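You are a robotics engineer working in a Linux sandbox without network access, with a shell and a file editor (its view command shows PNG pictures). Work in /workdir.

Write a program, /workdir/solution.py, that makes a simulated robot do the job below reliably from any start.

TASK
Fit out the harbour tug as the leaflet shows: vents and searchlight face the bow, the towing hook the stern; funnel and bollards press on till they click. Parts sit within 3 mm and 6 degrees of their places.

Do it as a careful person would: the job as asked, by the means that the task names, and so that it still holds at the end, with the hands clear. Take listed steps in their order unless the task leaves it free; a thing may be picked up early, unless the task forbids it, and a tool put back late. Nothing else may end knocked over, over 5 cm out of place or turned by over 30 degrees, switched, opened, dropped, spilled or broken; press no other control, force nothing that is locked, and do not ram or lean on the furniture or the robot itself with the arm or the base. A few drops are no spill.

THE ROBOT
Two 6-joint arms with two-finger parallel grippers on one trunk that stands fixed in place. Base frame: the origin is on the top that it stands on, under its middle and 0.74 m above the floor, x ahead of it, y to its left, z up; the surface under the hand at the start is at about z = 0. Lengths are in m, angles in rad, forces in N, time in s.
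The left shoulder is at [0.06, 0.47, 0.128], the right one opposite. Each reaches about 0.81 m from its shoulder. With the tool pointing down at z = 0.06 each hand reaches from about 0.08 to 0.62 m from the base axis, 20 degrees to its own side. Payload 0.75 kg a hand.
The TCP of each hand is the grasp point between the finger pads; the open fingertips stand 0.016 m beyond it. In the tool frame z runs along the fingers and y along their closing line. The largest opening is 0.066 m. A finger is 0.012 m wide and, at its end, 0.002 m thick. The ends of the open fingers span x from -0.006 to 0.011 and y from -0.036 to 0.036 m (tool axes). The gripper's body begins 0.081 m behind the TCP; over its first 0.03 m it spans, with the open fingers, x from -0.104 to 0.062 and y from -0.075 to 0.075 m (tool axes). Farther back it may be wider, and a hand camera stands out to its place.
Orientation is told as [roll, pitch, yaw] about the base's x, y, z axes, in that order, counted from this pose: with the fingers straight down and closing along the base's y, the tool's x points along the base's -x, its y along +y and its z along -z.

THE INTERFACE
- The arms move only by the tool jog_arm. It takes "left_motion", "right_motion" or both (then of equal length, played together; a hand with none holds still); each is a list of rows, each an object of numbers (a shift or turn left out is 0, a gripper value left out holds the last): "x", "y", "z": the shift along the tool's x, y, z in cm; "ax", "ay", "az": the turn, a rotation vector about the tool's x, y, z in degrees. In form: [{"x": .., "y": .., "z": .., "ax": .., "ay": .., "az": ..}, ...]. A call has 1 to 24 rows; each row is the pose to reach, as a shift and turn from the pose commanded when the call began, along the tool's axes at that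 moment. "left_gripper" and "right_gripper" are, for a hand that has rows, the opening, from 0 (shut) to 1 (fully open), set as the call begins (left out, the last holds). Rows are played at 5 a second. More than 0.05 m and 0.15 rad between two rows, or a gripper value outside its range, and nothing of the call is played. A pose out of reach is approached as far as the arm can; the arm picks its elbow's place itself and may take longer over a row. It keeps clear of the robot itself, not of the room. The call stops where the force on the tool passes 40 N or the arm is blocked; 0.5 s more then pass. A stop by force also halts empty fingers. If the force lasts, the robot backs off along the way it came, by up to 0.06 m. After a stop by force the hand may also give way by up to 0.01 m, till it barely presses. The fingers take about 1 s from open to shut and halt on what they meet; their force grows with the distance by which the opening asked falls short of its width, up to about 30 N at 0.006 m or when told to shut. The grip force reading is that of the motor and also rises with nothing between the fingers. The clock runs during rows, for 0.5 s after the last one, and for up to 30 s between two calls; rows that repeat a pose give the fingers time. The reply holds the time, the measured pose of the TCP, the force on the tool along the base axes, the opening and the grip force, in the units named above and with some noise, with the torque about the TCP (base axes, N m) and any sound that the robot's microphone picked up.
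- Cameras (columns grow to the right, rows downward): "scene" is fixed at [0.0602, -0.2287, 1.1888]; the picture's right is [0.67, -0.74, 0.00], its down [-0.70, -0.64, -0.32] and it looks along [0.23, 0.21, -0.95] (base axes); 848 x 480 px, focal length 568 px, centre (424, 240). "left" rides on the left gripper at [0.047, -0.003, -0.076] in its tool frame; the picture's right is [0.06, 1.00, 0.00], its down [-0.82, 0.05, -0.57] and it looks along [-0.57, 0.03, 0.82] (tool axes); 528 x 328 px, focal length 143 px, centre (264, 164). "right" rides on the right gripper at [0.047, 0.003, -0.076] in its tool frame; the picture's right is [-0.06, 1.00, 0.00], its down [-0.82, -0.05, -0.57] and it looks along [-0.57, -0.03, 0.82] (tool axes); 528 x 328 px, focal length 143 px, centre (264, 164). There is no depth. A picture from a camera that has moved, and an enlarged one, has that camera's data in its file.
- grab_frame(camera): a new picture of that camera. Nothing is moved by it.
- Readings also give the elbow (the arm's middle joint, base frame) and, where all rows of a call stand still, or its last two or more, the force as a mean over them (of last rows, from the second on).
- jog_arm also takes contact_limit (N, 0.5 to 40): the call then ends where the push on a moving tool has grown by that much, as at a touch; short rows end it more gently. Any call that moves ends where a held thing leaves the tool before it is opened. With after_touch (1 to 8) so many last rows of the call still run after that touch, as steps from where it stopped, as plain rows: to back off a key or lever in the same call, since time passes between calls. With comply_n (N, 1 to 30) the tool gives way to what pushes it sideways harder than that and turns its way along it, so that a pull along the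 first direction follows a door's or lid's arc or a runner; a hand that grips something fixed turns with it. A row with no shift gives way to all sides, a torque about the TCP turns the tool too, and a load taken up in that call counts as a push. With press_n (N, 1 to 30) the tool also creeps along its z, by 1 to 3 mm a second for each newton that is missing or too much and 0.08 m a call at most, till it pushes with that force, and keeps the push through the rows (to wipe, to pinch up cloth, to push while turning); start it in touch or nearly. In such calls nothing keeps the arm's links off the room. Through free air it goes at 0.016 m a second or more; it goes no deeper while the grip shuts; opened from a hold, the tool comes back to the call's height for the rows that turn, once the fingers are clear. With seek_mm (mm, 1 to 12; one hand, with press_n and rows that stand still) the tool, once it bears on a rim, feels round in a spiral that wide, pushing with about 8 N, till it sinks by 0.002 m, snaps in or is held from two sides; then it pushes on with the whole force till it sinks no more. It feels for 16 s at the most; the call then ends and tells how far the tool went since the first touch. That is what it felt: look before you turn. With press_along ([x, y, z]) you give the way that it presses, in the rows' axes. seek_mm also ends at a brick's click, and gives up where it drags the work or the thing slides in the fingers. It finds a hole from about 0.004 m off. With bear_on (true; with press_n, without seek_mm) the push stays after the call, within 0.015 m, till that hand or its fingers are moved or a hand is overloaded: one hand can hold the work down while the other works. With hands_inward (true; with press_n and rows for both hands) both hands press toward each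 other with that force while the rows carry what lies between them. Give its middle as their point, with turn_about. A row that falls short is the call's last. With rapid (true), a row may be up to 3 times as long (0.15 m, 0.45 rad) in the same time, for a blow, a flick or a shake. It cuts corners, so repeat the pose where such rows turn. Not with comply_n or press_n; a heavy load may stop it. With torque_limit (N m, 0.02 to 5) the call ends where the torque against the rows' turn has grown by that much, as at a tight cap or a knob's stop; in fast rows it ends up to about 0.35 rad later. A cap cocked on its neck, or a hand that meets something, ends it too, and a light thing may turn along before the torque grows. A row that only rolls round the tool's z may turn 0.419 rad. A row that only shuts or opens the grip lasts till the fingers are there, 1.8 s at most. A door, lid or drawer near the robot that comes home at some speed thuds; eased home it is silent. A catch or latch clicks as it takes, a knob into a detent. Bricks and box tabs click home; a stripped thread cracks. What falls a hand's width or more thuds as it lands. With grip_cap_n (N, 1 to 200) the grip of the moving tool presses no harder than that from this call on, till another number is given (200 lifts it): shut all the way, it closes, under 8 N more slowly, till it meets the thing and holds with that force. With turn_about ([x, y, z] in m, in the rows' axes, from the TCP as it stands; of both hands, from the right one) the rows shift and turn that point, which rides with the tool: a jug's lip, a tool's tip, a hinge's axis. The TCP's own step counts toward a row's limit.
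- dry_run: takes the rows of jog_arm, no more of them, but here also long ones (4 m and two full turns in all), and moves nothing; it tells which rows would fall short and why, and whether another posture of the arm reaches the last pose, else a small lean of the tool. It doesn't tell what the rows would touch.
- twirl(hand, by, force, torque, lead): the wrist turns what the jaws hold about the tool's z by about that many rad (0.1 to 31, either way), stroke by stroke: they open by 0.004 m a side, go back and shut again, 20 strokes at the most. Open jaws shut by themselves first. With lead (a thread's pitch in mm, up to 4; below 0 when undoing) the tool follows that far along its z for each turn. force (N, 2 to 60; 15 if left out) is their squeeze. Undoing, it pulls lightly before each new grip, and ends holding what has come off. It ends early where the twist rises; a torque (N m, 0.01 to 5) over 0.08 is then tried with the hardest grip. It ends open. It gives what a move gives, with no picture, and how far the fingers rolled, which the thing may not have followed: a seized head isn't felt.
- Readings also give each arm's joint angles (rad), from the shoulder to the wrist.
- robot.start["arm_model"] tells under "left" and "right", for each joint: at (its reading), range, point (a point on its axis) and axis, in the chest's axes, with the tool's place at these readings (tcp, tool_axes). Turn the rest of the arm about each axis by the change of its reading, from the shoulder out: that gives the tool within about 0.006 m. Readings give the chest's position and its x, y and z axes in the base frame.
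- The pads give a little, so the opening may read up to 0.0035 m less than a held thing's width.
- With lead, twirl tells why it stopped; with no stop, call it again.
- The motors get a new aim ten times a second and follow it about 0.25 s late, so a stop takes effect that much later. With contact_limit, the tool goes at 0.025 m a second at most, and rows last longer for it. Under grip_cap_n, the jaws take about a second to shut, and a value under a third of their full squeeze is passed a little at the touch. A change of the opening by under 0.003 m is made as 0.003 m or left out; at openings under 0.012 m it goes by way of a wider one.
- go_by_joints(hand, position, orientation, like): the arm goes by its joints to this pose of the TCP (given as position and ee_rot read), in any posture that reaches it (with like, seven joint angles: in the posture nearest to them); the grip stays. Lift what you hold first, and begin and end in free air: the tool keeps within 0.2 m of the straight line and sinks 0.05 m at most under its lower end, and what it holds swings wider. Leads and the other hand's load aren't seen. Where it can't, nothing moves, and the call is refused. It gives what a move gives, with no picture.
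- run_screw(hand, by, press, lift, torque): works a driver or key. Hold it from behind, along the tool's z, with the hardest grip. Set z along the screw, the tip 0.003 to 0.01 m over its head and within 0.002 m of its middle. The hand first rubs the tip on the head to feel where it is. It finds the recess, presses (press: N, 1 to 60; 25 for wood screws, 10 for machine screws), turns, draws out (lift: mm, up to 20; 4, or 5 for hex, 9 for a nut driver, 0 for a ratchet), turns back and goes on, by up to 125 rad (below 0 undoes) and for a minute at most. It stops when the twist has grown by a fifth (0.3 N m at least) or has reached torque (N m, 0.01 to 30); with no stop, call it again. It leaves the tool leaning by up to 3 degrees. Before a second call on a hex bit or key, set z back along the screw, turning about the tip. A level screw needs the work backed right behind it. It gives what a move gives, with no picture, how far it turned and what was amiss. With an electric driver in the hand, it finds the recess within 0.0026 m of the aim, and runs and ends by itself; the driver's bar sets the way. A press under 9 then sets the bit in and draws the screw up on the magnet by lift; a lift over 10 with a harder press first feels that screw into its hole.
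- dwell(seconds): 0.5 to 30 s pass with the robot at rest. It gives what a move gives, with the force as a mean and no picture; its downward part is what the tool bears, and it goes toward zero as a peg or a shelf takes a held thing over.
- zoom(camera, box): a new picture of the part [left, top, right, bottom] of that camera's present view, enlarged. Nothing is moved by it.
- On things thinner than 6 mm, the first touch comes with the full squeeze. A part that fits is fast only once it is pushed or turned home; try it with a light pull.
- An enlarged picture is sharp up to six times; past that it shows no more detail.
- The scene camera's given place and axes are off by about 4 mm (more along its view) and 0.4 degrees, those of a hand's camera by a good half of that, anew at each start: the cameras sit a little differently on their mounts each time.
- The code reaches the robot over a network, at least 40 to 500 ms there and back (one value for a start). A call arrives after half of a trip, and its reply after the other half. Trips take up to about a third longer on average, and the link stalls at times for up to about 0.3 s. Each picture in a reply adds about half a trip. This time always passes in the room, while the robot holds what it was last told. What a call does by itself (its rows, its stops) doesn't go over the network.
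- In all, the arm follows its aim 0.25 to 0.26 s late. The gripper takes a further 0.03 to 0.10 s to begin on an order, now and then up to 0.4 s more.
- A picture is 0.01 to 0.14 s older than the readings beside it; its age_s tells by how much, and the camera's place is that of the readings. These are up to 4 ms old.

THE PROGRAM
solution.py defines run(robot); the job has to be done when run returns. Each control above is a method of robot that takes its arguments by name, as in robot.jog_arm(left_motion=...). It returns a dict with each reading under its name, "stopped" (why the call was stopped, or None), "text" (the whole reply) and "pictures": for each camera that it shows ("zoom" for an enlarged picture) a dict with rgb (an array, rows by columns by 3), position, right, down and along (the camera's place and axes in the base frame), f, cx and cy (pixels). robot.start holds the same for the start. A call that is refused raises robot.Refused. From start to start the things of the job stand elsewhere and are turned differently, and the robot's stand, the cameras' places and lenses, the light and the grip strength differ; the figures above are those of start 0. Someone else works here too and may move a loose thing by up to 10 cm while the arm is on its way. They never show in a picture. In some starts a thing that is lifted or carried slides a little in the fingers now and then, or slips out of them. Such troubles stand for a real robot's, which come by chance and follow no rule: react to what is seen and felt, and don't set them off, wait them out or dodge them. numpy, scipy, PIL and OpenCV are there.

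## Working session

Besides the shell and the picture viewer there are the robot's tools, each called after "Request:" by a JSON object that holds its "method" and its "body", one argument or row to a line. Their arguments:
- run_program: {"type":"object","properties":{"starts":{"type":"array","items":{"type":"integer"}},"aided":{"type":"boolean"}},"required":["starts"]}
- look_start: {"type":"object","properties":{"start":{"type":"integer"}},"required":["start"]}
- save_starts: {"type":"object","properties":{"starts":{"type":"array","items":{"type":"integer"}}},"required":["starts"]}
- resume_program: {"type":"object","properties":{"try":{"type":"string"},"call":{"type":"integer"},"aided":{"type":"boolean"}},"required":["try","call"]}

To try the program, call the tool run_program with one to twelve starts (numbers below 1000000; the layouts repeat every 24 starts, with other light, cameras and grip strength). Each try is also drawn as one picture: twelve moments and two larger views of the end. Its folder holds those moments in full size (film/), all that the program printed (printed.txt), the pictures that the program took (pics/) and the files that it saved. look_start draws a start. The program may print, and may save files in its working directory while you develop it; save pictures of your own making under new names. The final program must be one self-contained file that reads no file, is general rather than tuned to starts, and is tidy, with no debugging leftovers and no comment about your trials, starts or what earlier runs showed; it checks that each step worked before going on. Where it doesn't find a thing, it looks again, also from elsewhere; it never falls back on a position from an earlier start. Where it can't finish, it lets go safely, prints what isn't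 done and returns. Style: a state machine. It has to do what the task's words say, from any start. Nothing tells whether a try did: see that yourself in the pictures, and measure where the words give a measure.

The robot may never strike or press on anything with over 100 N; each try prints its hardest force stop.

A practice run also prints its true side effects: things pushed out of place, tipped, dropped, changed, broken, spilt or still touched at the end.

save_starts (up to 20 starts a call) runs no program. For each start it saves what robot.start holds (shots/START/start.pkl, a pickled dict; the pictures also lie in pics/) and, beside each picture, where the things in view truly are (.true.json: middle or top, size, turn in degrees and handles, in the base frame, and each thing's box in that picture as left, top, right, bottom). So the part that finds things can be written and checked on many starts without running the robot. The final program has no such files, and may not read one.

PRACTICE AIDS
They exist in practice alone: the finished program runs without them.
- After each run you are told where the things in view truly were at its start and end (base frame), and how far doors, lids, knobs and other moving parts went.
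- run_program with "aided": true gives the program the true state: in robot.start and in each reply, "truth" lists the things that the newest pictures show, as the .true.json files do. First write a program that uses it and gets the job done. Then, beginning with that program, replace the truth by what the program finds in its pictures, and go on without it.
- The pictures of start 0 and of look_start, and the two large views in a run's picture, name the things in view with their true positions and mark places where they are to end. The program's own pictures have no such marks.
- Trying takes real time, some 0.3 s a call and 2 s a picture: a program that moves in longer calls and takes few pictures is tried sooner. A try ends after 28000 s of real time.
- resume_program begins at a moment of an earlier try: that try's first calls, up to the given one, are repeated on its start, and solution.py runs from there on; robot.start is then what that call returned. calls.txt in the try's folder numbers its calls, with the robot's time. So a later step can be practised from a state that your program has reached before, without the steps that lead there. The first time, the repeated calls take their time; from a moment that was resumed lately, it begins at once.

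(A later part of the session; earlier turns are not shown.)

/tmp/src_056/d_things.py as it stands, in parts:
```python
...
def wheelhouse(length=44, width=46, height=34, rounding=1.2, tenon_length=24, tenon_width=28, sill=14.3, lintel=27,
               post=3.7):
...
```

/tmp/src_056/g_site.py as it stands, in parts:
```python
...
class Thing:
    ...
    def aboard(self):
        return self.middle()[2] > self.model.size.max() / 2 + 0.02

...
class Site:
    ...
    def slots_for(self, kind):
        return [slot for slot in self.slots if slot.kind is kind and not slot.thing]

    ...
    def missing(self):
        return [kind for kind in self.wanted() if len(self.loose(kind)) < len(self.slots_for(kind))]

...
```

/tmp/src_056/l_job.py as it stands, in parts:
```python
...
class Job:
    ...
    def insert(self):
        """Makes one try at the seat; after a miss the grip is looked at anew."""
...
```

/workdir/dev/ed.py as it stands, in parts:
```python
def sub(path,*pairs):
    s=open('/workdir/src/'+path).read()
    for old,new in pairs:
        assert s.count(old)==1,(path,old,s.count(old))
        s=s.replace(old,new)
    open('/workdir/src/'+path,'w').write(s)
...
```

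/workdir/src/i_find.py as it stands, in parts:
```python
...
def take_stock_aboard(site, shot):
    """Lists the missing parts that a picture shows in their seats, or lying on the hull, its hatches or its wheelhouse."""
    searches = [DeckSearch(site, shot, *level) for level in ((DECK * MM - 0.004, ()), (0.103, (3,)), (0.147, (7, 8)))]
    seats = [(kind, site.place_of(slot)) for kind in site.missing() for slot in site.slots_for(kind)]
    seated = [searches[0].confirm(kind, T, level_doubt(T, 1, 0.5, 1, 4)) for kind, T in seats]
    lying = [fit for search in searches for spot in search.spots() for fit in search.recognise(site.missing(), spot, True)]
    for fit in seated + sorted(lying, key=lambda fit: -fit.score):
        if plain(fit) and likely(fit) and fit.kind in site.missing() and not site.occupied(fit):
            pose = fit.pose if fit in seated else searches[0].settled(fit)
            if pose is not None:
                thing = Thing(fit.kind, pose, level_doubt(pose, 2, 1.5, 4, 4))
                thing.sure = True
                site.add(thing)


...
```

```bash
cd /workdir && cat src/g_site.py && grep -n "take_stock_aboard" -B12 -A12 src/l_job.py
```

```text
# ---------------------------------------------------------------- what stands where


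def hand_points():
    """Points on the hand with shut fingers, the room that each needs, and the finger (+1, -1) that it rides on."""
    sets = [(np.r_[solid.skin(15 * MM)[0], solid.corners], 6 * MM, 0) for solid in HAND_BODY]
    for k, solid in enumerate(finger_solids(0.0)):
        pitch, room = ((3.2, 0.0), (6.0, 1.0), (11.0, 3.0))[k % 3]
        rim = np.linspace(solid.rings[0], np.roll(solid.rings[0], 1, 0), 4).reshape(-1, 3)
        sets.append((np.r_[solid.skin(pitch * MM)[0], rim], room * MM, 1 if k < 3 else -1))
    return [np.concatenate(column) for column in zip(*[
        (points, np.full(len(points), room), np.full(len(points), side)) for points, room, side in sets])]


HAND_POINTS, HAND_ROOM, HAND_SIDES = hand_points()
HAND_CORNERS = np.concatenate([solid.corners for solid in HAND_BODY[:3]])
HAND_MARKS = np.unique(cKDTree(HAND_POINTS).query(
    [share * corner + (1 - share) * other for solid in HAND_BODY[:3] + finger_solids(0.0)
     for corner, other in zip(*solid.rings) for share in (0, 0.5, 1)])[1])


def hand_at(opening):
    return HAND_POINTS + np.outer(HAND_SIDES * opening, [0, 0.5, 0])


def arm_solids(arm, q, opening):
    places, axes, tool = arm.chain.links(q)
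    placed = [(solid, tool) for solid in HAND_BODY + finger_solids(opening)]
    for start, end in (places[1:3], places[2:4]):
        along = unit(end - start)
        placed.append((LINK, frame(start, np.c_[np.cross(axes[1], along), axes[1], along])))
    return placed


def off_the_feet(points):
    """How far points are from the zones round the arms' feet into which the robot doesn't take its hands."""
    radial = np.hypot(points[:, 0] - 0.06, np.abs(points[:, 1]) - 0.47) - 0.105
    return np.hypot(np.maximum(radial, 0), np.maximum(points[:, 2] - 0.075, 0)) - 0.014


def carried(poses, points):
    """Points of a moving frame at each of its poses, in one list."""
    return (points @ np.swapaxes(poses[:, :3, :3], 1, 2) + poses[:, None, :3, 3]).reshape(-1, 3)


class Thing:
    """A part of the kit; its pose is in the base frame, and cov is the doubt about it in its own."""

    def __init__(self, kind, pose, cov):
        self.kind, self.model, self.pose, self.cov = kind, kind.model, pose, cov
        self.slot, self.holder, self.grip = None, None, None
        self.sure, self.shown, self.eyes = False, 1.0, []
        self.moves, self.vetted = 0, False
        self.votes = np.zeros(len(kind.facings))

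    def face_as_seen(self):
        """Turns the pose to the facing for which the pictures have given most votes."""
        best = self.votes.argmax()
        self.pose, self.votes = self.pose @ self.kind.facings[best], np.roll(self.votes, -best)

    def raise_to_table(self):
        """Lifts a pose that the error of a picture has sunk into the table."""
        self.pose = shifted(self.pose, max(-apply(self.pose, self.model.points)[:, 2].min(), 0) * UP)

    def wants_a_look(self):
        return not self.sure and len(self.eyes) < 3

    def fallen(self):
        return abs(self.pose[2, 2] - self.kind.usual[0][2, 2]) > 0.2

    def aboard(self):
        return self.middle()[2] > self.model.size.max() / 2 + 0.02

    def middle(self):
        return apply(self.pose, self.model.centre)

    def corners(self):
        return apply(self.pose, self.model.box)

    def skin(self):
        return apply(self.pose, self.model.points[::5])


class Site:
    """All that is known to stand on the table."""

    BUILT_OVER = (2, 3, 7, 8)

    def __init__(self, rig):
        self.rig, self.arms, self.things, self.greys = rig, list(rig.arms.values()), [], {}
        self.hull_start = self.leaflet = None
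        self.standing, self.slots, self.unseen = standing_things(), kit_slots(), np.zeros((0, 3))

    def loose(self, kind=None):
        return [thing for thing in self.things if not thing.slot and not thing.holder and kind in (None, thing.kind)]

    def slots_for(self, kind):
        return [slot for slot in self.slots if slot.kind is kind and not slot.thing]

    def wanted(self):
        """The kinds of part that are still to be fitted."""
        return list(dict.fromkeys(slot.kind for slot in self.slots if not slot.thing))

    def missing(self):
        return [kind for kind in self.wanted() if len(self.loose(kind)) < len(self.slots_for(kind))]

    def occupied(self, fit, but=()):
        """Whether a fitted part would stand inside something known."""
        model = fit.kind.model
        return (Cover(self.solids(but)).distance(apply(fit.pose, model.points - 2 * MM * model.normals), MM) < -MM).mean() > 0.2

    def add(self, thing):
        """Lists a part; if that makes too many, in place of one that was only glimpsed or is listed hard by."""
        stale = [old for old in self.loose(thing.kind) if old.shown < 0.6 or np.linalg.norm(old.middle() - thing.middle()) < 0.03]
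        if stale and thing.kind not in self.missing():
            self.things.remove(min(stale, key=lambda old: old.shown))
        self.things.append(thing)

    def drop_doubles(self, keep):
        """Strikes off the older entry of a part that is listed twice, unless it is one to keep."""
        for thing in self.loose():
            gaps = [np.linalg.norm(other.middle() - thing.middle()) for other in self.loose(thing.kind) if other is not thing]
            if thing not in keep and min(gaps, default=1.0) < 0.7 * thing.model.size.min():
                self.things.remove(thing)

    def place_of(self, slot):
        bearer = slot.bearer
        ground = self.hull() if not bearer else bearer.thing.pose if bearer.thing else self.place_of(bearer)
        return ground @ slot.place

    def home_of(self, slot):
        """Where a slot would be if no joint under it had any play."""
        return (self.home_of(slot.bearer) if slot.bearer else self.hull()) @ slot.place

    def lodged(self, thing):
        """Whether a loose part stands on a stud or in a recess, so that it can only be drawn straight up."""
        shifts = [(thing.pose - self.place_of(slot))[:3, 3] for slot in self.slots if not slot.thing]
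        return thing.pose[2, 2] > 0.9 and any(np.linalg.norm(shift * [1, 1, 0.5]) < 8 * MM for shift in shifts)

    def fit_into(self, slot, thing):
        """Notes that a part is in a slot; any that are then left over can only have been seen in error."""
        thing.slot, slot.thing, thing.holder, thing.eyes = slot, thing, None, []
        thing.pose, thing.cov = self.place_of(slot), level_doubt(self.place_of(slot), 0.45, 0.3, 0.3, 0.6)
        self.things = [other for other in self.things if other.slot or self.slots_for(other.kind)]

    def hull(self):
        return self.hull_start @ from_twist(self.rig.errors.of("hull"))

    def solids(self, but=(), until=None):
        """Everything that stands about, except the things or models named, or will once a slot's turn has come."""
        placed = list(self.standing)
        for slot in self.slots[:self.slots.index(until) if until else 0]:
            if not slot.thing:
                placed += slot.kind.model.placed(self.place_of(slot))
        if self.hull_start is not None and HULL not in but:
            placed += HULL.placed(self.hull())
        if self.leaflet is not None and LEAFLET not in but:
            placed += LEAFLET.placed(self.leaflet)
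        for thing in self.things:
            if thing not in but and not thing.holder:
                placed += thing.model.placed(thing.pose)
        return placed

    def blockers(self, shot, but=()):
        """What may block the sight in a picture, except the things or models named."""
        blockers = self.solids(but)
        for arm, posture in shot.postures.items():
            blockers += arm_solids(arm, *posture)
        if shot.arm:
            tool, load = shot.tool(), shot.arm.load
            blockers += [(solid, tool) for solid in finger_solids(shot.opening) + [RACK]]
            if load and load not in but:
                blockers += load.model.placed(tool @ load.grip)
        return blockers

    def view(self, shot, but=()):
        return shot.view.put(shot.pose(), self.blockers(shot, but))

    def find_hull(self, shot):
        """Looks for the planked deck all over the table."""
        view = self.view(shot, [HULL])
        x, y = np.meshgrid(np.arange(0, 0.7, 0.004), np.arange(-0.5, 0.5, 0.004), indexing="ij")
        at = view.project(np.stack([x, y, np.full_like(x, DECK * MM)], -1)).astype(np.float32)
        plan = cv2.remap(view.image, at, None, cv2.INTER_LINEAR) + 1
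        tint = np.log(plan / np.median(plan[plan.min(2) > 2], 0))
        warm = ((tint[..., 0] - tint[..., 2] > 0.35) & (tint[..., 0] > 0)).astype(np.uint8)
        _, labels, stats, _ = cv2.connectedComponentsWithStats(cv2.morphologyEx(warm, cv2.MORPH_OPEN, np.ones((3, 3))))
        fits = []
        for label in np.argsort(-stats[1:, cv2.CC_STAT_AREA])[:3] + 1:
            patch = np.c_[x[labels == label], y[labels == label]]
            keel = np.linalg.eigh(np.cov(patch.T))[1][:, 1]
            fits += [locate(HULL, view, frame([*patch.mean(0), 0], rot_z(heading(way))),
                            spread([15, 15, 1], [0.1, 0.1, 4]), 3) for way in (keel, -keel)]
        best = max(fits, key=lambda fit: fit.support, default=None)
        if best and best.support > 0.55:
            self.hull_start = frame([*best.pose[:2, 3], 0], rot_z(heading(best.pose[:3, 0])))
            self.learn_from_hull(shot)
        return self.hull_start is not None

    def find_leaflet(self, shot):
        view = self.view(shot, [LEAFLET])
        fits = []
        for x in np.arange(0.45, 0.7, 0.06):
            for y in np.arange(-0.3, 0.31, 0.1):
                for yaw in (-0.2, 0.0, 0.2):
                    T = frame([x, y, 0], rot_z(yaw))
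                    fits += guesses(LEAFLET, view, T, spread([15, 24, 0.1], [0.01, 0.01, 2.6]), 1500, 1)[0]
        fits = [locate(LEAFLET, view, T, spread([10, 10, 3], [0.3, 0.5, 1.5]), 3, 1500)
                for _, T in sorted(fits, key=lambda found: -found[0])[:8]]
        best = max(fits, key=lambda fit: fit.support * min(fit.count, 150) ** 0.5, default=None)
        if best and best.support > 0.6:
            self.leaflet = frame([*best.pose[:2, 3], 0], rot_z(heading(best.pose[:3, 0])))

    def fitted(self):
        return [slot for slot in self.slots if slot.thing]

    def doubt_fitted(self):
        """Calls for another look at the fitted parts that stand free, since one may have been touched."""
        for slot in self.fitted():
            if slot.step > 2 and all(other.bearer is not slot for other in self.fitted()):
                slot.reviewed, slot.doubted = False, True

    def due_before(self, slot):
        """The filled slots that need a second look before another is filled, or before the job ends."""
        return [done for done in self.fitted() if not done.reviewed and (
            not slot or done.doubted and done.bearer
            or done.step < slot.step and (done.step in self.BUILT_OVER or done.wants_click()))]

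    def learn_from_hull(self, shot):
        """Corrects the estimate of the robot's errors by where a picture shows the hull, and gives that pose."""
        errors, T = self.rig.errors, self.hull()
        reach = shot.reach(T)
        reach[:, Errors.BLOCKS["hull"]] = np.eye(6)
        doubt = reach @ errors.cov @ reach.T + shot.wobble(T)
        fit = locate(HULL, self.view(shot, [HULL]), T, doubt)
        if fit.support > 0.55 and fit.count > 60:
            shown = inverse(shot.pose()) @ fit.pose
            errors.learn(reach, doubt, to_twist(inverse(T) @ fit.pose), fit.cov)
            for thing in self.things:
                if thing.slot:
                    thing.pose = self.hull() @ inverse(T) @ thing.pose
            return shot.pose() @ shown
        return None

    def learn_from_fingers(self, shot):
        """Corrects the estimate of a camera's mount by where its picture shows the fingers."""
        errors, T = self.rig.errors, shot.tool()
        reach = np.zeros((6, len(errors.values)))
        reach[:, Errors.BLOCKS[shot.camera]][:, -6:] = -adjoint(shot.arm.lens())
        doubt = reach @ errors.cov @ reach.T + spread(0.3, 0.1)
        fit = locate(finger_model(shot.opening), shot.view.put(shot.pose()), T, doubt)
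        if fit.support > 0.5:
            errors.learn(reach, doubt, to_twist(inverse(T) @ fit.pose), fit.cov)
        return fit


class Room:
    """Tells how much room an arm has among the things that stand about; a load is a model with its grip."""

    def __init__(self, solids):
        self.cover = Cover(solids, with_berths=True)

    def for_points(self, points, most=0.02, floor=True):
        distance = self.cover.distance(points, most)
        return np.minimum(distance, points[:, 2] + 1.2 * MM) if floor else distance

    def for_hand(self, tools, opening, most=0.012, floor=True):
        """The least room for the hand at each of the tool's poses."""
        points, shape = carried(tools, hand_at(opening)), (len(tools), len(HAND_ROOM))
        room = self.for_points(points, most + HAND_ROOM.max(), floor).reshape(shape) - HAND_ROOM
        return np.minimum(room, off_the_feet(points).reshape(shape)).min(1, initial=most)

    def roughly_for_hand(self, tools, openings):
        """The same from a few points on the hand only, with an opening for each pose."""
        points = carried(tools, HAND_POINTS[HAND_MARKS]).reshape(len(tools), len(HAND_MARKS), 3)
        points += np.outer(openings / 2, HAND_SIDES[HAND_MARKS])[..., None] * tools[:, None, :3, 1]
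        points, shape = points.reshape(-1, 3), points.shape[:2]
        room = self.for_points(points, 0.012).reshape(shape) - HAND_ROOM[HAND_MARKS]
        return np.minimum(room, off_the_feet(points).reshape(shape)).min(1)

    def for_load(self, poses, model, most=0.012, floor=True):
        return self.for_points(carried(poses, model.points[::3]), most, floor).reshape(len(poses), -1).min(1)

    def for_links(self, arm, path, most=0.012):
        """The least room that the forearm and the upper arm have, and that they leave the hand, at each posture."""
        places, _, tools = arm.chain.links(path)
        upper, fore = np.linspace(places[:, 1], places[:, 2], 11), np.linspace(places[:, 2], places[:, 3], 11)
        points = np.r_[upper[6:], fore]
        room = self.for_points(points.reshape(-1, 3), most + 0.04).reshape(len(points), -1).min(0) - 0.04
        hand = carried(tools, HAND_CORNERS).reshape(len(path), -1, 1, 3)
        for link, radius in ((upper, 0.045), (fore[:-1], 0.028)):
            room = np.minimum(room, np.linalg.norm(hand - link.swapaxes(0, 1)[:, None], axis=-1).min((1, 2)) - radius)
        return room

    def along(self, arm, path, opening, load=None, most=0.012):
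        """The least room for the arm and its load at each posture."""
        tools = arm.chain.pose(path)
        room = np.minimum(self.for_hand(tools, opening, most), self.for_links(arm, path, most))
        return np.minimum(room, self.for_load(tools @ load[1], load[0], most)) if load else room


class Router:
    """Finds ways for an arm that keep the wanted room, or gain it on leaving the postures at their ends."""

    def __init__(self, room, arm, ends, opening, load, wanted):
        self.room, self.arm, self.ends, self.hand, self.wanted = room, arm, np.array(ends), (opening, load, wanted), wanted
        self.rooms, self.places = room.along(arm, self.ends, *self.hand), arm.chain.pose(self.ends)[:, :3, 3]

    def leg(self, a, b):
        """Joint angles along the direct way between two postures, or None if it isn't free."""
        path = np.linspace(a, b, int(np.abs(b - a) @ [25, 25, 18, 9, 9, 5]) + 2)
        away = np.linalg.norm(self.arm.chain.pose(path)[:, None, :3, 3] - self.places, axis=2)
        needed = np.minimum((self.rooms + 10 * self.wanted * away).min(1), self.wanted) - 2 * MM
        return path if a is b or (self.room.along(self.arm, path, *self.hand) > needed).all() else None

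    def ways_up(self, q, height):
        for drawn_in in (0.0, None, 0.7):
            path = self.leg(q, self.arm.chain.raised(q, height, drawn_in))
            if path is not None:
                yield path

    def route(self):
        """Joint angles of a way that arches over what lies between the two ends, or None."""
        start, end = self.ends
        if np.linalg.norm(self.places[0, :2] - self.places[1, :2]) < 0.08 and self.leg(start, end) is not None:
            return self.leg(start, end)[1:]
        for height in (0.13, 0.17, 0.21, 0.25, 0.3, 0.36):
            for up, down in itertools.product(self.ways_up(start, height), self.ways_up(end, height)):
                across = self.leg(up[-1], down[-1])
                if across is not None:
                    return np.r_[up[1:], across[1:], down[-2::-1]]
        return None
85-            scan(site, arm.side, self.upset)
86-        return self.inspect
87-
88-    def look_about(self):
89-        """Looks for a part near the hand, when it isn't where it was thought to be."""
90-        site, thing = self.site, self.thing
91-        if thing in site.things:
92-            site.things.remove(thing)
93-        self.last_seen, self.upset = thing.middle(), self.upset or thing.kind.slender or self.misses > 1
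94-        deck_first = self.last_seen[2] > 0.07 and self.misses % 3 < 2
95-        self.stations = deck_stations(site, self.last_seen, 0.16) if deck_first else []
96-        if deck_first:
97:            take_stock_aboard(site, self.rig.shoot(self.arm.side, thing.corners(), 0.04))
98-        scan(site, self.arm.side, self.upset)
99-        return self.search_deck
100-
101-    def search_deck(self):
102-        """Looks for missing parts on one stretch of the deck."""
103-        site = self.site
104-        if not site.missing():
105-            return self.inspect
106-        if not self.stations:
107-            return self.survey
108-        points = self.stations.pop(0)
109-        arm = look_at(site, points, 0.2, [slot.thing for slot in site.fitted()], slant=0.25 * self.searches)
110-        if arm:
111-            site.learn_from_hull(self.rig.zoom(arm.side, *CLEAR_OF_FINGERS))
112:            take_stock_aboard(site, self.rig.shoot(arm.side, points, 0.02))
113-        return self.search_deck
114-
115-    def choose(self):
116-        """Turns to the next slot, once the parts that it would cover have had a second look."""
117-        site, self.thing, self.move = self.site, None, None
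118-        slot = next((slot for slot in site.slots if not slot.thing), None)
119-        due = site.due_before(slot)
120-        if self.quitting or not slot and not due:
121-            return self.finish
122-        self.slot = due[0] if due else slot
123-        if due:
124-            return self.review
```

```bash
cd /workdir && cat src/l_job.py
```

```text
# ---------------------------------------------------------------- the job


class Job:
    """The state machine: each state does one step, checks it, and gives the next state."""

    MOST_TRIES, MOST_PRESSES, MOST_SEARCHES, MOST_TROUBLES = 16, 7, 4, 40

    def __init__(self, robot):
        self.rig = Rig(robot, self.hear)
        self.site = Site(self.rig)
        self.arms = self.site.arms
        self.slot = self.move = self.thing = self.arm = self.seat = self.hunch = None
        self.most_fitted = self.tries = self.misses = self.searches = self.troubles = self.repeats = self.pecks = 0
        self.upset = self.quitting = False
        self.stations, self.fits, self.last_seen = [], [], None

    def hear(self, snapped):
        """Notes that the clicking part nearest to a hand has snapped home, or has popped off again."""
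        def distance(slot):
            return min(gap(arm.pose(), self.site.place_of(slot))[0] for arm in self.arms)
        if self.site.hull_start is not None:
            slot = min((slot for slot in self.site.slots if slot.kind.clicks), key=distance)
            slot.clicked, slot.reviewed = snapped, False

    def wake(self):
        for arm in self.arms:
            arm.take_up()
        for arm in self.arms:
            park(self.site, arm)
        return self.find_hull

    def find_hull(self):
        """Looks for the hull from above, or else with the hands' cameras."""
        site = self.site
        if site.find_hull(self.rig.shoot("scene")):
            return self.measure
        for arm in self.arms:
            travel(site, arm, arm.chain.solve(tool_at([0.33, arm.chain.base[1, 3] / 4, 0.3], 0))[0])
            if site.find_hull(self.rig.shoot(arm.side)):
                return self.measure
        return self.give_up

    def measure(self):
        """Finds the leaflet's stand, and how the arms' readings are off."""
        site = self.site
        for arm in self.arms:
            park(site, arm)
        shot = self.rig.shoot("scene")
        site.find_leaflet(shot)
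        site.learn_from_hull(self.rig.shoot("scene", apply(site.hull(), HULL.box), 0.03))
        for arm in self.arms:
            calibrate(site, arm)
            park(site, arm)
        site.find_leaflet(shot)
        self.last_seen = site.hull()[:3, 3]
        return self.survey

    def survey(self):
        """Looks over the whole table from above."""
        site = self.site
        for arm in self.arms:
            park(site, arm)
        site.unseen = table_points(site)
        scan(site, "scene", self.upset)
        return self.inspect

    def inspect(self):
        """Takes a hand's camera to one part that is unsure, or to one place that has been hidden."""
        site = self.site
        unsure = [thing for thing in site.loose() if thing.wants_a_look()]
        if unsure:
            thing = min(unsure, key=lambda thing: min(np.linalg.norm(thing.middle() - arm.pose()[:3, 3]) for arm in self.arms))
            arm = look_at(site, thing.skin(), 0.19 + 0.05 * bool(site.missing()), [thing], thing.eyes)
            thing.eyes.append(self.rig.eye(arm.side if arm else "scene")[:3, 3])
        elif site.missing() and len(site.unseen):
            near = np.linalg.norm(site.unseen[:, None] - site.unseen, axis=2) < 0.07
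            best = np.argmax(near.sum(1) / (0.3 + np.linalg.norm(site.unseen - self.last_seen, axis=1)) ** 4)
            arm = look_at(site, site.unseen[near[best]], 0.25)
            site.unseen = site.unseen[np.linalg.norm(site.unseen - site.unseen[best], axis=1) > 0.03]
        else:
            return self.search_deck if site.missing() and self.stations else self.choose
        if arm:
            scan(site, arm.side, self.upset)
        return self.inspect

    def look_about(self):
        """Looks for a part near the hand, when it isn't where it was thought to be."""
        site, thing = self.site, self.thing
        if thing in site.things:
            site.things.remove(thing)
        self.last_seen, self.upset = thing.middle(), self.upset or thing.kind.slender or self.misses > 1
        deck_first = self.last_seen[2] > 0.07 and self.misses % 3 < 2
        self.stations = deck_stations(site, self.last_seen, 0.16) if deck_first else []
        if deck_first:
            take_stock_aboard(site, self.rig.shoot(self.arm.side, thing.corners(), 0.04))
        scan(site, self.arm.side, self.upset)
        return self.search_deck

    def search_deck(self):
        """Looks for missing parts on one stretch of the deck."""
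        site = self.site
        if not site.missing():
            return self.inspect
        if not self.stations:
            return self.survey
        points = self.stations.pop(0)
        arm = look_at(site, points, 0.2, [slot.thing for slot in site.fitted()], slant=0.25 * self.searches)
        if arm:
            site.learn_from_hull(self.rig.zoom(arm.side, *CLEAR_OF_FINGERS))
            take_stock_aboard(site, self.rig.shoot(arm.side, points, 0.02))
        return self.search_deck

    def choose(self):
        """Turns to the next slot, once the parts that it would cover have had a second look."""
        site, self.thing, self.move = self.site, None, None
        slot = next((slot for slot in site.slots if not slot.thing), None)
        due = site.due_before(slot)
        if self.quitting or not slot and not due:
            return self.finish
        self.slot = due[0] if due else slot
        if due:
            return self.review
        if any(thing.wants_a_look() for thing in site.loose()):
            return self.inspect
        if site.missing() and self.searches < (self.MOST_SEARCHES if slot.kind in site.missing() else 1):
            self.searches, self.upset = self.searches + 1, True
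            self.stations = deck_stations(site, self.last_seen, 1.0) if slot.kind in site.missing() else []
            return self.survey
        self.tries = 1 if len(site.fitted()) > self.most_fitted else self.tries + 1
        self.most_fitted = max(self.most_fitted, len(site.fitted()))
        return self.plan_move if site.loose(slot.kind) and self.tries <= self.MOST_TRIES else self.give_up

    def plan_move(self):
        """Plans the next move: one that keeps a later part within reach, or else one for the slot."""
        site, kind, move = self.site, self.slot.kind, None
        for thing in site.loose():
            thing.raise_to_table()
        for thing in site.loose() if self.slot.step > 2 else ():
            if not move and not thing.vetted and thing.kind is not kind:
                move = forestall(site, thing)
                thing.vetted = not move or self.tries > 5
        if not move:
            self.misses += 1
            move, cost, self.slot = plan(site, kind)
            if move and self.slot.setbacks and move.thing.pose[2, 2] < 0.5 and self.tries < self.MOST_TRIES - 5:
                move = stand_up(site, move.thing) or move
            for thing in site.loose(kind) if cost > 3 * EASY_COST else ():
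                other = make_room(site, thing) or (None if move else fetch(site, thing))
                if other:
                    move = other
                    break
            if not move or self.misses % 4 == 0:
                things = [move.thing] if move else site.loose(kind)
                move = next(filter(None, (shove_aside(site, thing) for thing in things if not thing.aboard())), move)
        if not move:
            for thing in site.loose(kind):
                thing.sure, thing.eyes = thing.aboard(), []
            return self.inspect
        if isinstance(move, Move) and move.take.cost > 2 * EASY_COST and self.tries <= self.MOST_TRIES // 2:
            move = evict(site, move.thing, move.take, 3 * MM, 2 * EASY_COST) or move
        self.move, self.thing, self.arm, self.repeats, self.hunch = move, move.thing, move.arm, 0, None
        return self.shove if isinstance(move, Shove) else self.approach

    def shove(self):
        """Slides a part that the fingers can't get round to a freer place."""
        site, thing, arm, take = self.site, self.thing, self.arm, self.move.take
        go_above(site, take, take.empty, take.opening)
        before = thing.middle()
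        if look_again(site, self.rig.shoot(arm.side, thing.corners(), 0.03), thing):
            if np.linalg.norm(thing.middle() - before) > 5 * MM:
                return self.choose
            self.upset = True
            for tool in [shifted(take.tool, 0.01 * unit(take.empty)), take.tool] + self.move.tools:
                go(arm, tool, 0.008)
        return self.look_about

    def approach(self):
        """Takes the hand near the part, and has a last look at how that lies."""
        site, thing, move, planned = self.site, self.thing, self.move, self.move.take
        go_above(site, planned, planned.empty, planned.opening)
        held, room = inverse(thing.pose) @ planned.tool, Room(site.solids([thing]))
        tight = room.for_hand(planned.tool[None], planned.opening)[0]
        if not look_again(site, self.rig.shoot(self.arm.side, thing.corners(), 0.03), thing):
            return self.look_about
        tool, room = thing.pose @ held, Room(site.solids([thing]))
        source = Stance(room, thing.kind, thing.pose, site.lodged(thing))
        take = source.best_access(self.arm, tool[None], [planned.grip], move.width)
        self.repeats += 1
        if not take or take.cost > planned.cost + EASY_COST or self.repeats > 3:
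            shift, turn = gap(tool, planned.tool)
            if shift > 4 * MM or turn > 5 * DEG or room.for_hand(planned.tool[None], planned.opening)[0] < tight - 3 * MM:
                return self.choose
            planned.tool = shifted(planned.tool, apply(tool, PAD[:3, 3]) - apply(planned.tool, PAD[:3, 3]))
            return self.pick
        shift, turn = gap(shifted(take.tool, take.empty), shifted(planned.tool, planned.empty))
        move.take = take
        return self.approach if shift > 0.012 or turn > 0.15 else self.pick

    def pick(self):
        thing, arm, take = self.thing, self.arm, self.move.take
        go(arm, shifted(take.tool, take.empty))
        if thing.aboard():
            self.site.doubt_fitted()
        if not grasp(take, thing, self.move.width):
            self.upset = True
            arm.shunned.append(take.tool)
            arm.set_fingers(take.opening)
            go(arm, shifted(take.tool, take.empty))
            return self.look_about
        thing.holder, arm.load, self.repeats = arm, thing, 0
        for shift in take.loaded:
            go(arm, shifted(take.tool, shift))
        return self.carry

    def carry(self):
        """Takes the part to just over its target, or over the open table if it sits badly in the fingers."""
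        move, arm = self.move, self.arm
        self.repeats += 1
        leave = self.repeats < 5 and move.target.access_with(arm, self.thing.grip, move.width)
        if not leave or leave.cost > move.worst_leave:
            self.slot.setbacks += move.target.seated
            move.target, leave = place_for_load(self.site, arm, move.width) or way_back(self.site, move)
            move.worst_leave = leave.cost + 2 * EASY_COST
        move.leave = leave
        go_above(self.site, leave, leave.loaded[-1])
        return self.align

    def align(self):
        """Looks at how the part sits in the fingers, and at where it is to go."""
        site, move, arm, thing = self.site, self.move, self.arm, self.thing
        if is_empty(arm, move.width):
            raise Trouble("the part is gone from the fingers")
        if not study_grip(site, arm) and move.target.seated and self.tries < 3:
            return self.put_aside
        shift, turn = gap(move.leave.grip, thing.grip)
        if (shift > 4 * MM or turn > 6 * DEG) and self.repeats < 6:
            return self.carry
        self.seat = move.leave.tool @ move.leave.grip
        if move.target.seated:
            self.seat = study_ground(site, arm, self.slot) @ inverse(move.target.pose) @ self.seat
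            self.hunch, self.pecks = (self.hunch, self.pecks) if self.hunch else (Hunch(), 0)
            return self.put_aside if self.slot.bearer and site.due_before(self.slot) else self.insert
        take_stock(site, self.rig.shoot(arm.side, apply(self.seat, thing.model.box), 0.04))
        room, leave = Room(site.solids()), move.leave
        if min(room.for_load(self.seat[None], thing.model), room.for_hand(leave.tool[None], leave.opening)) < LEAST_ROOM:
            return self.put_aside if self.repeats < 8 else self.set_down
        return self.set_down

    def put_aside(self):
        """Gives up on the target, so that the part is carried to the open table."""
        self.repeats = max(self.repeats, 5)
        return self.carry

    def set_down(self):
        thing, arm = self.thing, self.arm
        tool = self.seat @ inverse(thing.grip)
        go(arm, shifted(tool, 0.008 * UP))
        bear_down(arm, shifted(tool, -MM * UP), 1.0, 0.006)
        thing.pose, thing.cov = self.seat, level_doubt(self.seat, 3, 0.5, 0.4, 4)
        thing.moves, thing.vetted, thing.holder = thing.moves + 1, True, None
        self.upset |= thing.fallen()
        self.let_go(0.0)
        return self.choose

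    def insert(self):
        """Makes one try at the seat; after a miss the grip is looked at anew."""
        site, thing, arm, slot = self.site, self.thing, self.arm, self.slot
        self.pecks += 1
        if try_seat(site, arm, slot, self.seat, self.hunch, 5.0 if thing.kind.clicks else 5.0 + min(2 * self.tries, 8)):
            if slot.bearer and not thing.kind.clicks:
                self.seat = site.home_of(slot)
                take_up_play(arm, self.seat)
            site.fit_into(slot, thing)
            self.fits = []
            self.let_go(1.5)
            return self.verify
        study_grip(site, arm)
        shift, turn = gap(self.move.leave.grip, thing.grip)
        if self.pecks % 6 and shift < 4 * MM and turn < 6 * DEG:
            return self.insert
        go(arm, shifted(arm.pose(), 0.02 * UP))
        arm.take_up()
        if self.pecks >= 12 + 2 * min(self.tries, 4):
            arm.shunned.append(self.move.leave.tool)
            return self.put_aside
        return self.carry

    def let_go(self, force):
        """Centres the part, opens the fingers while it bears on its seat with a force, and draws the hand away."""
        arm, leave = self.arm, self.move.leave
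        nudge = np.clip(1.5 * (self.seat - arm.pose() @ self.thing.grip)[:3, 3], -MM, MM) * [1, 1, 0]
        arm.load, self.misses = None, 0
        arm.slide(shifted(arm.pose(), nudge), push=-force * UP)
        here = arm.pose()
        arm.set_fingers(leave.opening)
        if gap(here, arm.pose())[0] > 1.5 * MM:
            ease_to(arm, here, (1.0, 1.0, 1.0), 2)
        go(arm, shifted(here, leave.empty))

    def review(self):
        """Goes for a second look at a fitted part, from a side that shows its height."""
        site, thing = self.site, self.slot.thing
        self.thing, self.slot.reviewed, thing.eyes, self.fits = thing, True, [], []
        if not seen_aslant(site, self.arm, thing):
            self.arm = look_at(site, thing.skin(), 0.18, [thing], slant=0.7) or self.arm
        return self.verify

    def verify(self):
        """Looks whether the part sits in its place, and again from elsewhere if it doesn't seem to."""
        site, thing, slot = self.site, self.thing, self.slot
        if self.fits:
            self.arm = look_at(site, thing.skin(), 0.17, [thing], thing.eyes, 0.6) or self.arm
        self.seat = study_ground(site, self.arm, slot)
        shot = self.rig.shoot(self.arm.side, apply(self.seat, thing.model.box), 0.014)
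        self.fits.append(study_seated(site, shot, thing, self.seat))
        thing.eyes.append(shot.pose()[:3, 3])
        if sum(1 if fit.seated else -int(borne_out(fit)) for fit in self.fits) < 1:
            if len(self.fits) == 1 and self.move and not borne_out(self.fits[0]):
                return self.feel
            return self.verify if len(self.fits) < 3 + any(fit.seated for fit in self.fits) else self.mend
        play = np.clip((inverse(self.seat) @ self.fits[-1].pose)[:3, 3], -MM, MM) * [0.6, 0.6, 0]
        thing.pose, self.searches = site.place_of(slot) @ frame(play), 0
        return self.press if slot.wants_click() and slot.presses < self.MOST_PRESSES else self.choose

    def feel(self):
        """Shuts the fingers that have just let go of a part, in case it has stayed on one of them."""
        thing, arm = self.thing, self.arm
        arm.set_fingers(0.0)
        if is_empty(arm, self.move.width):
            arm.set_fingers(self.move.leave.opening)
            return self.verify
        self.slot.clear()
        thing.slot, thing.holder, arm.load, self.repeats = None, arm, thing, 0
        return self.carry

    def mend(self):
        """Decides what is to be done about a part that isn't in its place."""
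        thing, slot, fit = self.thing, self.slot, max(self.fits, key=lambda fit: fit.support)
        if borne_out(fit) and on_its_stud(thing.kind, self.seat, fit.pose) and slot.presses < 2 and thing.votes.argmax() == 0:
            return self.press
        slot.clear()
        self.site.doubt_fitted()
        thing.slot, self.upset = None, True
        if not borne_out(fit):
            return self.look_about
        thing.pose = fit.pose
        thing.face_as_seen()
        thing.cov = level_doubt(thing.pose, 1, 1, 2, 2)
        return self.choose

    def press(self):
        """Presses a part home with the shut fingertips."""
        site, thing, slot = self.site, self.thing, self.slot
        slot.presses, thing.eyes, self.fits, self.move = slot.presses + 1, [], [], None
        access = way_to_press(site, thing)
        if access:
            self.arm = arm = access.arm
            go_above(site, access, access.empty, 0.0)
            top = apply(study_ground(site, arm, slot), thing.kind.crown)
            tool = shifted(access.tool, top - apply(thing.pose, thing.kind.crown))
            touch_top(arm, slot, tool)
            press_home(arm, slot, min(28 + slot.presses, 30) if thing.kind.clicks else 20)
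            go(arm, shifted(tool, 0.01 * UP))
            go(arm, shifted(tool, access.empty))
            arm.set_fingers(FULL_OPENING / 2)
            if slot.wants_click():
                arm.shunned.append(access.tool)
        return self.verify

    def recover(self):
        """Gets the arms going again after a step went wrong."""
        site, arm, thing = self.site, self.arm, self.thing
        self.troubles += 1
        self.quitting |= self.troubles > self.MOST_TROUBLES
        if self.troubles > self.MOST_TROUBLES + 6:
            return self.report
        if arm and arm.load:
            self.rig.call("dwell", seconds=1.0)
            if is_empty(arm, self.move.width):
                thing.pose, thing.holder, arm.load = arm.pose() @ thing.grip, None, None
                return self.find_dropped
        for one in self.arms:
            if one.adrift:
                back_off(site, one)
        if arm and arm.load:
            arm.shunned.append(self.move.leave.tool)
            return self.put_aside if self.quitting else self.carry
        if self.quitting:
            return self.finish
        if self.last_seen is None:
            return self.find_hull if site.hull_start is None else self.measure
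        if thing and thing.slot:
            return self.verify
        if self.move:
            self.move.arm.shunned.append(self.move.take.tool)
        return self.inspect

    def find_dropped(self):
        """Frees the hand from which a part has slipped; over its seat, the part may have fallen into place."""
        thing, arm, slot = self.thing, self.arm, self.slot
        self.upset = True
        self.site.things.remove(thing)
        for one in self.arms:
            back_off(self.site, one)
        arm.set_fingers(FULL_OPENING)
        if not self.move.target.seated or np.linalg.norm((thing.pose - self.move.target.pose)[:2, 3]) > 0.01:
            return self.look_about
        self.site.things.append(thing)
        self.site.fit_into(slot, thing)
        self.fits, self.move = [], None
        return self.verify

    def give_up(self):
        self.quitting = True
        return self.finish

    def finish(self):
        for arm in self.arms:
            park(self.site, arm)
        return self.report

    def report(self):
        undone = [slot.kind.name for slot in self.site.slots if not slot.thing]
        unheard = [slot.kind.name for slot in self.site.fitted() if slot.wants_click()]
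        if undone:
            print("Not fitted: " + ", ".join(undone))
        if unheard:
            print("In place, but not heard to click: " + ", ".join(unheard))
        if not undone and not unheard:
            print("The tug is fitted out.")


def run(robot):
    job = Job(robot)
    state = job.wake
    while state:
        try:
            state = state()
        except (Trouble, ValueError, IndexError, cv2.error):
            state = job.recover
```

```bash
cd /workdir && grep -n "def kit_slots" -A45 src/d_with_kit.py; grep -n "^class Slot" -A25 src/d_with_kit.py; cat dev/inj2.py; cat dev/mk.sh; cat dev/rE.py
```

```text
113:def kit_slots():
114-    """The leaflet's steps; every part's x is to point to the bow."""
115-    motor = Kind("drive motor", drive_motor(), 2, pinch(1, 21, [[x, 0, 17.4] for x in (0, -9, 9)], depth=3.5)
116-                 + pinch(0, 30, [[0, 0, 19]], 1.0), entry=4)
117-    ballast = Kind("ballast weight", ballast_weight(), 2, faces(34, 26, (12, 16)) + pinch(2, 22, [[0, 0, 11]], 1.0), entry=4)
118-    battery = Kind("battery pack", battery_pack(), 2, faces(35, 19, (13, 18)) + pinch(2, 25.5, [[0, 0, 13]], 1.0), entry=4)
119-    receiver = Kind("radio receiver", radio_receiver(), 2, faces(28, 22, (11, 15)) + pinch(2, 22, [[0, 0, 11]], 1.0), entry=4)
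120-    casing = Kind("engine casing", engine_casing(), 1, faces(92, 58, (24, 29)) + shaft(14, [41], 4.0, 3.5, 20)
121-                  + pinch(2, 36, [[x, 0, 18] for x in (0, 38, -38)], 3.0), entry=14)
122-    house = Kind("deckhouse", deckhouse(), 1, faces(92, 58, (26, 34)) + faces(24, 28, [46], 3.0, 16)
123-                 + pinch(2, 42, [[x, y, 21] for x in (-8, 38) for y in (-20, 20)], 3.0), entry=14)
124-    bitt = Kind("bollard", bollard(), ROUND, shaft(12, [10], depth=3.0) + pinch(2, 22, [[0, 0, 11]], 1.0, 3.0, 17),
125-                clicks=True, end_on=0)
126-    winch = Kind("anchor winch", anchor_winch(), 2, pinch(1, 28, [[0, 0, 19.5]]) + faces(22, 32, [6.5], 0.8))
127-    boat = Kind("lifeboat", lifeboat(), 2, pinch(1, 25.3, [[0, 0, 20.5]], depth=7.0) + pinch(0, 36, [[0, 0, 5.5]], 2.0)
128-                + pinch(2, 26, [[0, 0, 13]], 3.0) + pinch(0, 56, [[0, 0, 22]], MAKESHIFT))
129-    post = Kind("towing post", towing_post(), 1, pinch(1, 14, [[0, 0, z] for z in (13, 20)]) + pinch(0, 14, [[0, 0, 8]], 1.0)
130-                + pinch(2, 28, [[0, 0, 14]], 3.0))
131-    vent = Kind("cowl vent", cowl_vent(), 1, faces(13, 13, [7.5]) + shaft(9.4, [19], 1.0))
132-    stack = Kind("funnel", funnel(), ROUND, shaft(32, [34, 46], depth=6.0), entry=10, clicks=True)
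133-    bridge = Kind("wheelhouse", wheelhouse(), 2, faces(44, 46, (17, 25)) + faces(24, 28, [37.5], 4.0))
134-    roof = Kind("wheelhouse roof", wheelhouse_roof(), 2, faces(50, 54, [6]) + faces(6, 6, [16], 4.0)
135-                + pinch(2, 11, [[x, y, 5.5] for x, y in ((18, 0), (-18, 0), (0, 20), (0, -20))], 3.0), entry=5)
136-    lamp = Kind("searchlight", searchlight(), 1, pinch(1, 15, [[0, 0, 19]]) + pinch(0, 15.5, [[0, 0, 19]], 0.3)
137-                + faces(12.2, 12.2, [7], 0.3), end_on=23)
138-    pole = Kind("mast", mast(), 2, shaft(6.8, [56]) + shaft(6.5, [70], 0.3) + faces(18, 18, [9]), end_on=23)
139-    bays = ((motor, -71.5), (ballast, -29.5), (battery, 29.5), (receiver, 71.5))
140-    slots = [Slot(2, kind, [x, 0, BAY_FLOOR]) for kind, x in bays]
141-    aft, fore = Slot(3, casing, [-50.5, 0, BAY_FLOOR]), Slot(3, house, [50.5, 0, BAY_FLOOR])
142-    slots += [aft, fore] + [Slot(4, bitt, [x, side * y, DECK]) for x, y in ((-157, 37), (130, 40)) for side in (1, -1)]
143-    slots += [Slot(5, kind, [x, 0, DECK]) for kind, x in ((winch, 163), (boat, -167), (post, -111))]
144-    slots += [Slot(6, vent, [-24, y, 36], aft) for y in (18, -18)] + [Slot(6, stack, [20, 0, 36], aft)]
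145-    cabin = Slot(7, bridge, [16, 0, 42], fore)
146-    top = Slot(8, roof, [0, 0, 34], cabin)
147-    return slots + [cabin, top, Slot(9, lamp, [0, 0, 11], top), Slot(9, pole, [118, 0, DECK])]
97:class Slot:
98-    """A part's place (mm) on the hull, or on the part in another slot, and the leaflet's step that fills it."""
99-
100-    def __init__(self, step, kind, place, bearer=None):
101-        self.step, self.kind, self.place, self.bearer = step, kind, frame(np.array(place) * MM), bearer
102-        self.setbacks = 0
103-        self.clear()
104-
105-    def clear(self):
106-        self.thing, self.presses = None, 0
107-        self.clicked = self.reviewed = self.doubted = False
108-
109-    def wants_click(self):
110-        return self.kind.clicks and not self.clicked
111-
112-
113-def kit_slots():
114-    """The leaflet's steps; every part's x is to point to the bow."""
115-    motor = Kind("drive motor", drive_motor(), 2, pinch(1, 21, [[x, 0, 17.4] for x in (0, -9, 9)], depth=3.5)
116-                 + pinch(0, 30, [[0, 0, 19]], 1.0), entry=4)
117-    ballast = Kind("ballast weight", ballast_weight(), 2, faces(34, 26, (12, 16)) + pinch(2, 22, [[0, 0, 11]], 1.0), entry=4)
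118-    battery = Kind("battery pack", battery_pack(), 2, faces(35, 19, (13, 18)) + pinch(2, 25.5, [[0, 0, 13]], 1.0), entry=4)
119-    receiver = Kind("radio receiver", radio_receiver(), 2, faces(28, 22, (11, 15)) + pinch(2, 22, [[0, 0, 11]], 1.0), entry=4)
120-    casing = Kind("engine casing", engine_casing(), 1, faces(92, 58, (24, 29)) + shaft(14, [41], 4.0, 3.5, 20)
121-                  + pinch(2, 36, [[x, 0, 18] for x in (0, 38, -38)], 3.0), entry=14)
122-    house = Kind("deckhouse", deckhouse(), 1, faces(92, 58, (26, 34)) + faces(24, 28, [46], 3.0, 16)
_ss=study_seated; INJ={}
def study_seated(site,shot,thing,seat):
    r=_ss(site,shot,thing,seat); k=site.slots.index(thing.slot) if thing.slot else -1
    late=round(site.hull()[0,3]/0.05-0.4)%2
    if not thing.kind.clicks and INJ.get(k,0)<3 and r.seated and (not late or G['job'].move is None):
        INJ[k]=INJ.get(k,0)+1; r.seated=False; log('   INJECT',late,thing.kind.name)
        if late: thing.slot.presses=2
        else: r.support=0.2
    return r
#!/bin/bash
# usage: mk.sh script.py  -> solution.py = src + script
cd /workdir; cat src/[a-y]_*.py "$@" > solution.py
def run(robot):
    job=begin(robot); state=getattr(job,G['first']); n=0
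    try:
        while state and n<1500 and not os.path.exists('/workdir/dev/STOP'):
            n+=1
            try: state=step(job,state)
            except Trouble as t: event('TROUBLE',G['state'],job.thing.kind.name if job.thing else '',t); state=job.recover
    except Exception: log(traceback.format_exc()); print(traceback.format_exc()[-300:])
    finish(job)
```

```bash
cd /workdir && cat > /tmp/e1.py <<'EOF'
import sys
sys.path.insert(0,'/workdir/dev')
from ed import *
sub('i_find.py',
 ('''"""Lists the missing parts that a picture shows in their seats, or lying on the hull, its hatches or its wheelhouse."""''',
  '''"""Lists the missing parts that a picture shows in their seats above deck, or lying anywhere aboard."""'''),
 ('''for kind in site.missing() for slot in site.slots_for(kind)]
    seated''','''for kind in site.missing() for slot in site.slots_for(kind) if slot.step > 2]
    seated'''))
EOF
python3 /tmp/e1.py && sed -n 284,297p src/i_find.py && grep -n "^class Fit" -A14 src/*.py | head -30; rm -f dev/STOP; dev/mk.sh dev/log.py dev/inj2.py dev/rE.py
```

```text
def take_stock_aboard(site, shot):
    """Lists the missing parts that a picture shows in their seats above deck, or lying anywhere aboard."""
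    searches = [DeckSearch(site, shot, *level) for level in ((DECK * MM - 0.004, ()), (0.103, (3,)), (0.147, (7, 8)))]
    seats = [(kind, site.place_of(slot)) for kind in site.missing() for slot in site.slots_for(kind) if slot.step > 2]
    seated = [searches[0].confirm(kind, T, level_doubt(T, 1, 0.5, 1, 4)) for kind, T in seats]
    lying = [fit for search in searches for spot in search.spots() for fit in search.recognise(site.missing(), spot, True)]
    for fit in seated + sorted(lying, key=lambda fit: -fit.score):
        if plain(fit) and likely(fit) and fit.kind in site.missing() and not site.occupied(fit):
            pose = fit.pose if fit in seated else searches[0].settled(fit)
            if pose is not None:
                thing = Thing(fit.kind, pose, level_doubt(pose, 2, 1.5, 4, 4))
                thing.sure = True
                site.add(thing)

src/c_view.py:137:class Fit:
src/c_view.py-138-    """A fitted pose with its covariance and the share of the outline that the picture bears out."""
src/c_view.py-139-
src/c_view.py-140-    def __init__(self, pose, cov, support=0.0, count=0):
src/c_view.py-141-        self.pose, self.cov, self.support, self.count = pose, cov, support, count
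src/c_view.py-142-        self.score = support
src/c_view.py-143-
src/c_view.py-144-
src/c_view.py-145-def camera_pose(picture):
src/c_view.py-146-    axes = np.array([picture["right"], picture["down"], picture["along"]]).T
src/c_view.py-147-    u, _, v = np.linalg.svd(axes)
src/c_view.py-148-    return frame(picture["position"], u @ v)
src/c_view.py-149-
src/c_view.py-150-
src/c_view.py-151-def refine(model, views, start, cov, reaches=(8, 4, 3), step=4.0, prior=None):
```

Request:
{"method": "run_program", "body": {
  "starts": [3275,3299]
}}

```text
start 3275: the program ran to its end; ended at 2039 s after 1639 calls; force stops 0; side effects: none; picture: runs/058_start3275/film.png
truly, at the start (base frame, m): ballast weight middle [0.226, 0.144, 0.011], turned -83.0 degrees; drive motor middle [0.439, 0.121, 0.014], turned -177.0 degrees; battery pack middle [0.053, -0.095, 0.013], turned -173.0 degrees; radio receiver middle [0.252, -0.448, 0.011], turned -39.0 degrees; engine casing middle [0.204, 0.275, 0.023], turned 63.0 degrees; cowl vent middle [0.207, -0.143, 0.021], turned -63.0 degrees; cowl vent middle [0.201, 0.03, 0.021], turned -102.0 degrees; deckhouse middle [0.369, -0.358, 0.025], turned 168.0 degrees; wheelhouse middle [0.142, -0.302, 0.02], turned -101.0 degrees; wheelhouse roof middle [-0.051, -0.285, 0.01], turned -112.0 degrees; tug searchlight middle [0.232, -0.015, 0.013], turned -134.0 degrees; mast middle [0.44, -0.249, 0.065], turned -149.0 degrees; anchor winch middle [0.195, -0.201, 0.015], turned 111.0 degrees; towing post middle [0.153, -0.03, 0.014], turned -40.0 degrees; lifeboat middle [0.426, -0.001, 0.013], turned 0.0 degrees; funnel middle [0.331, 0.233, 0.016], turned 8.0 degrees
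truly, at the end (base frame, m): engine casing middle [0.32, -0.042, 0.087], turned -90.0 degrees; cowl vent middle [0.302, -0.019, 0.121], turned -90.0 degrees; cowl vent middle [0.337, -0.019, 0.121], turned -90.0 degrees; deckhouse middle [0.321, -0.143, 0.089], turned -90.0 degrees; wheelhouse middle [0.321, -0.158, 0.126], turned 90.0 degrees; wheelhouse roof middle [0.32, -0.158, 0.15], turned -90.0 degrees; tug searchlight middle [0.32, -0.158, 0.164], turned -90.0 degrees; mast middle [0.32, -0.21, 0.143], turned 90.0 degrees; anchor winch middle [0.32, -0.255, 0.093], turned 90.0 degrees; towing post middle [0.32, 0.024, 0.092], turned -90.0 degrees; lifeboat middle [0.32, 0.075, 0.091], turned 90.0 degrees; funnel middle [0.32, -0.062, 0.131], turned 108.0 degrees; deck bollard middle [0.357, 0.065, 0.089], turned 176.0 degrees; deck bollard middle [0.36, -0.222, 0.089], turned -142.0 degrees; deck bollard middle [0.28, -0.222, 0.089], turned -21.0 degrees; deck bollard middle [0.283, 0.065, 0.089], turned -53.0 degrees
The tug is fitted out.
fitted 20 time 2038.5 real 2119 cpu 159

start 3299: the program ran to its end; ended at 2384 s after 1769 calls; force stops 0; side effects: none; picture: runs/058_start3299/film.png
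truly, at the start (base frame, m): ballast weight middle [0.226, 0.144, 0.011], turned -83.0 degrees; drive motor middle [0.439, 0.121, 0.014], turned -177.0 degrees; battery pack middle [0.053, -0.095, 0.013], turned -173.0 degrees; radio receiver middle [0.252, -0.448, 0.011], turned -39.0 degrees; engine casing middle [0.204, 0.275, 0.023], turned 63.0 degrees; cowl vent middle [0.207, -0.143, 0.021], turned -63.0 degrees; cowl vent middle [0.201, 0.03, 0.021], turned -102.0 degrees; deckhouse middle [0.369, -0.358, 0.025], turned 168.0 degrees; wheelhouse middle [0.142, -0.302, 0.02], turned -101.0 degrees; wheelhouse roof middle [-0.051, -0.285, 0.01], turned -112.0 degrees; tug searchlight middle [0.232, -0.015, 0.013], turned -134.0 degrees; mast middle [0.44, -0.249, 0.065], turned -149.0 degrees; anchor winch middle [0.195, -0.201, 0.015], turned 111.0 degrees; towing post middle [0.153, -0.03, 0.014], turned -40.0 degrees; lifeboat middle [0.426, -0.001, 0.013], turned 0.0 degrees; funnel middle [0.331, 0.233, 0.016], turned 8.0 degrees
truly, at the end (base frame, m): battery pack middle [0.32, -0.121, 0.077], turned -90.0 degrees; radio receiver middle [0.32, -0.163, 0.075], turned -90.0 degrees; engine casing middle [0.32, -0.042, 0.087], turned -90.0 degrees; cowl vent middle [0.302, -0.019, 0.121], turned -90.0 degrees; cowl vent middle [0.338, -0.018, 0.121], turned -90.0 degrees; deckhouse middle [0.321, -0.142, 0.089], turned -90.0 degrees; wheelhouse middle [0.321, -0.158, 0.126], turned 90.0 degrees; wheelhouse roof middle [0.321, -0.158, 0.15], turned 90.0 degrees; tug searchlight middle [0.321, -0.159, 0.164], turned -90.0 degrees; mast middle [0.32, -0.21, 0.143], turned 90.0 degrees; anchor winch middle [0.32, -0.255, 0.093], turned 89.0 degrees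; towing post middle [0.32, 0.024, 0.092], turned -90.0 degrees; lifeboat middle [0.32, 0.075, 0.091], turned -91.0 degrees; funnel middle [0.32, -0.062, 0.131], turned 145.0 degrees; deck bollard middle [0.357, 0.065, 0.089], turned 161.0 degrees; deck bollard middle [0.36, -0.222, 0.089], turned 151.0 degrees
The tug is fitted out.
fitted 20 time 2383.5 real 2434 cpu 165
```

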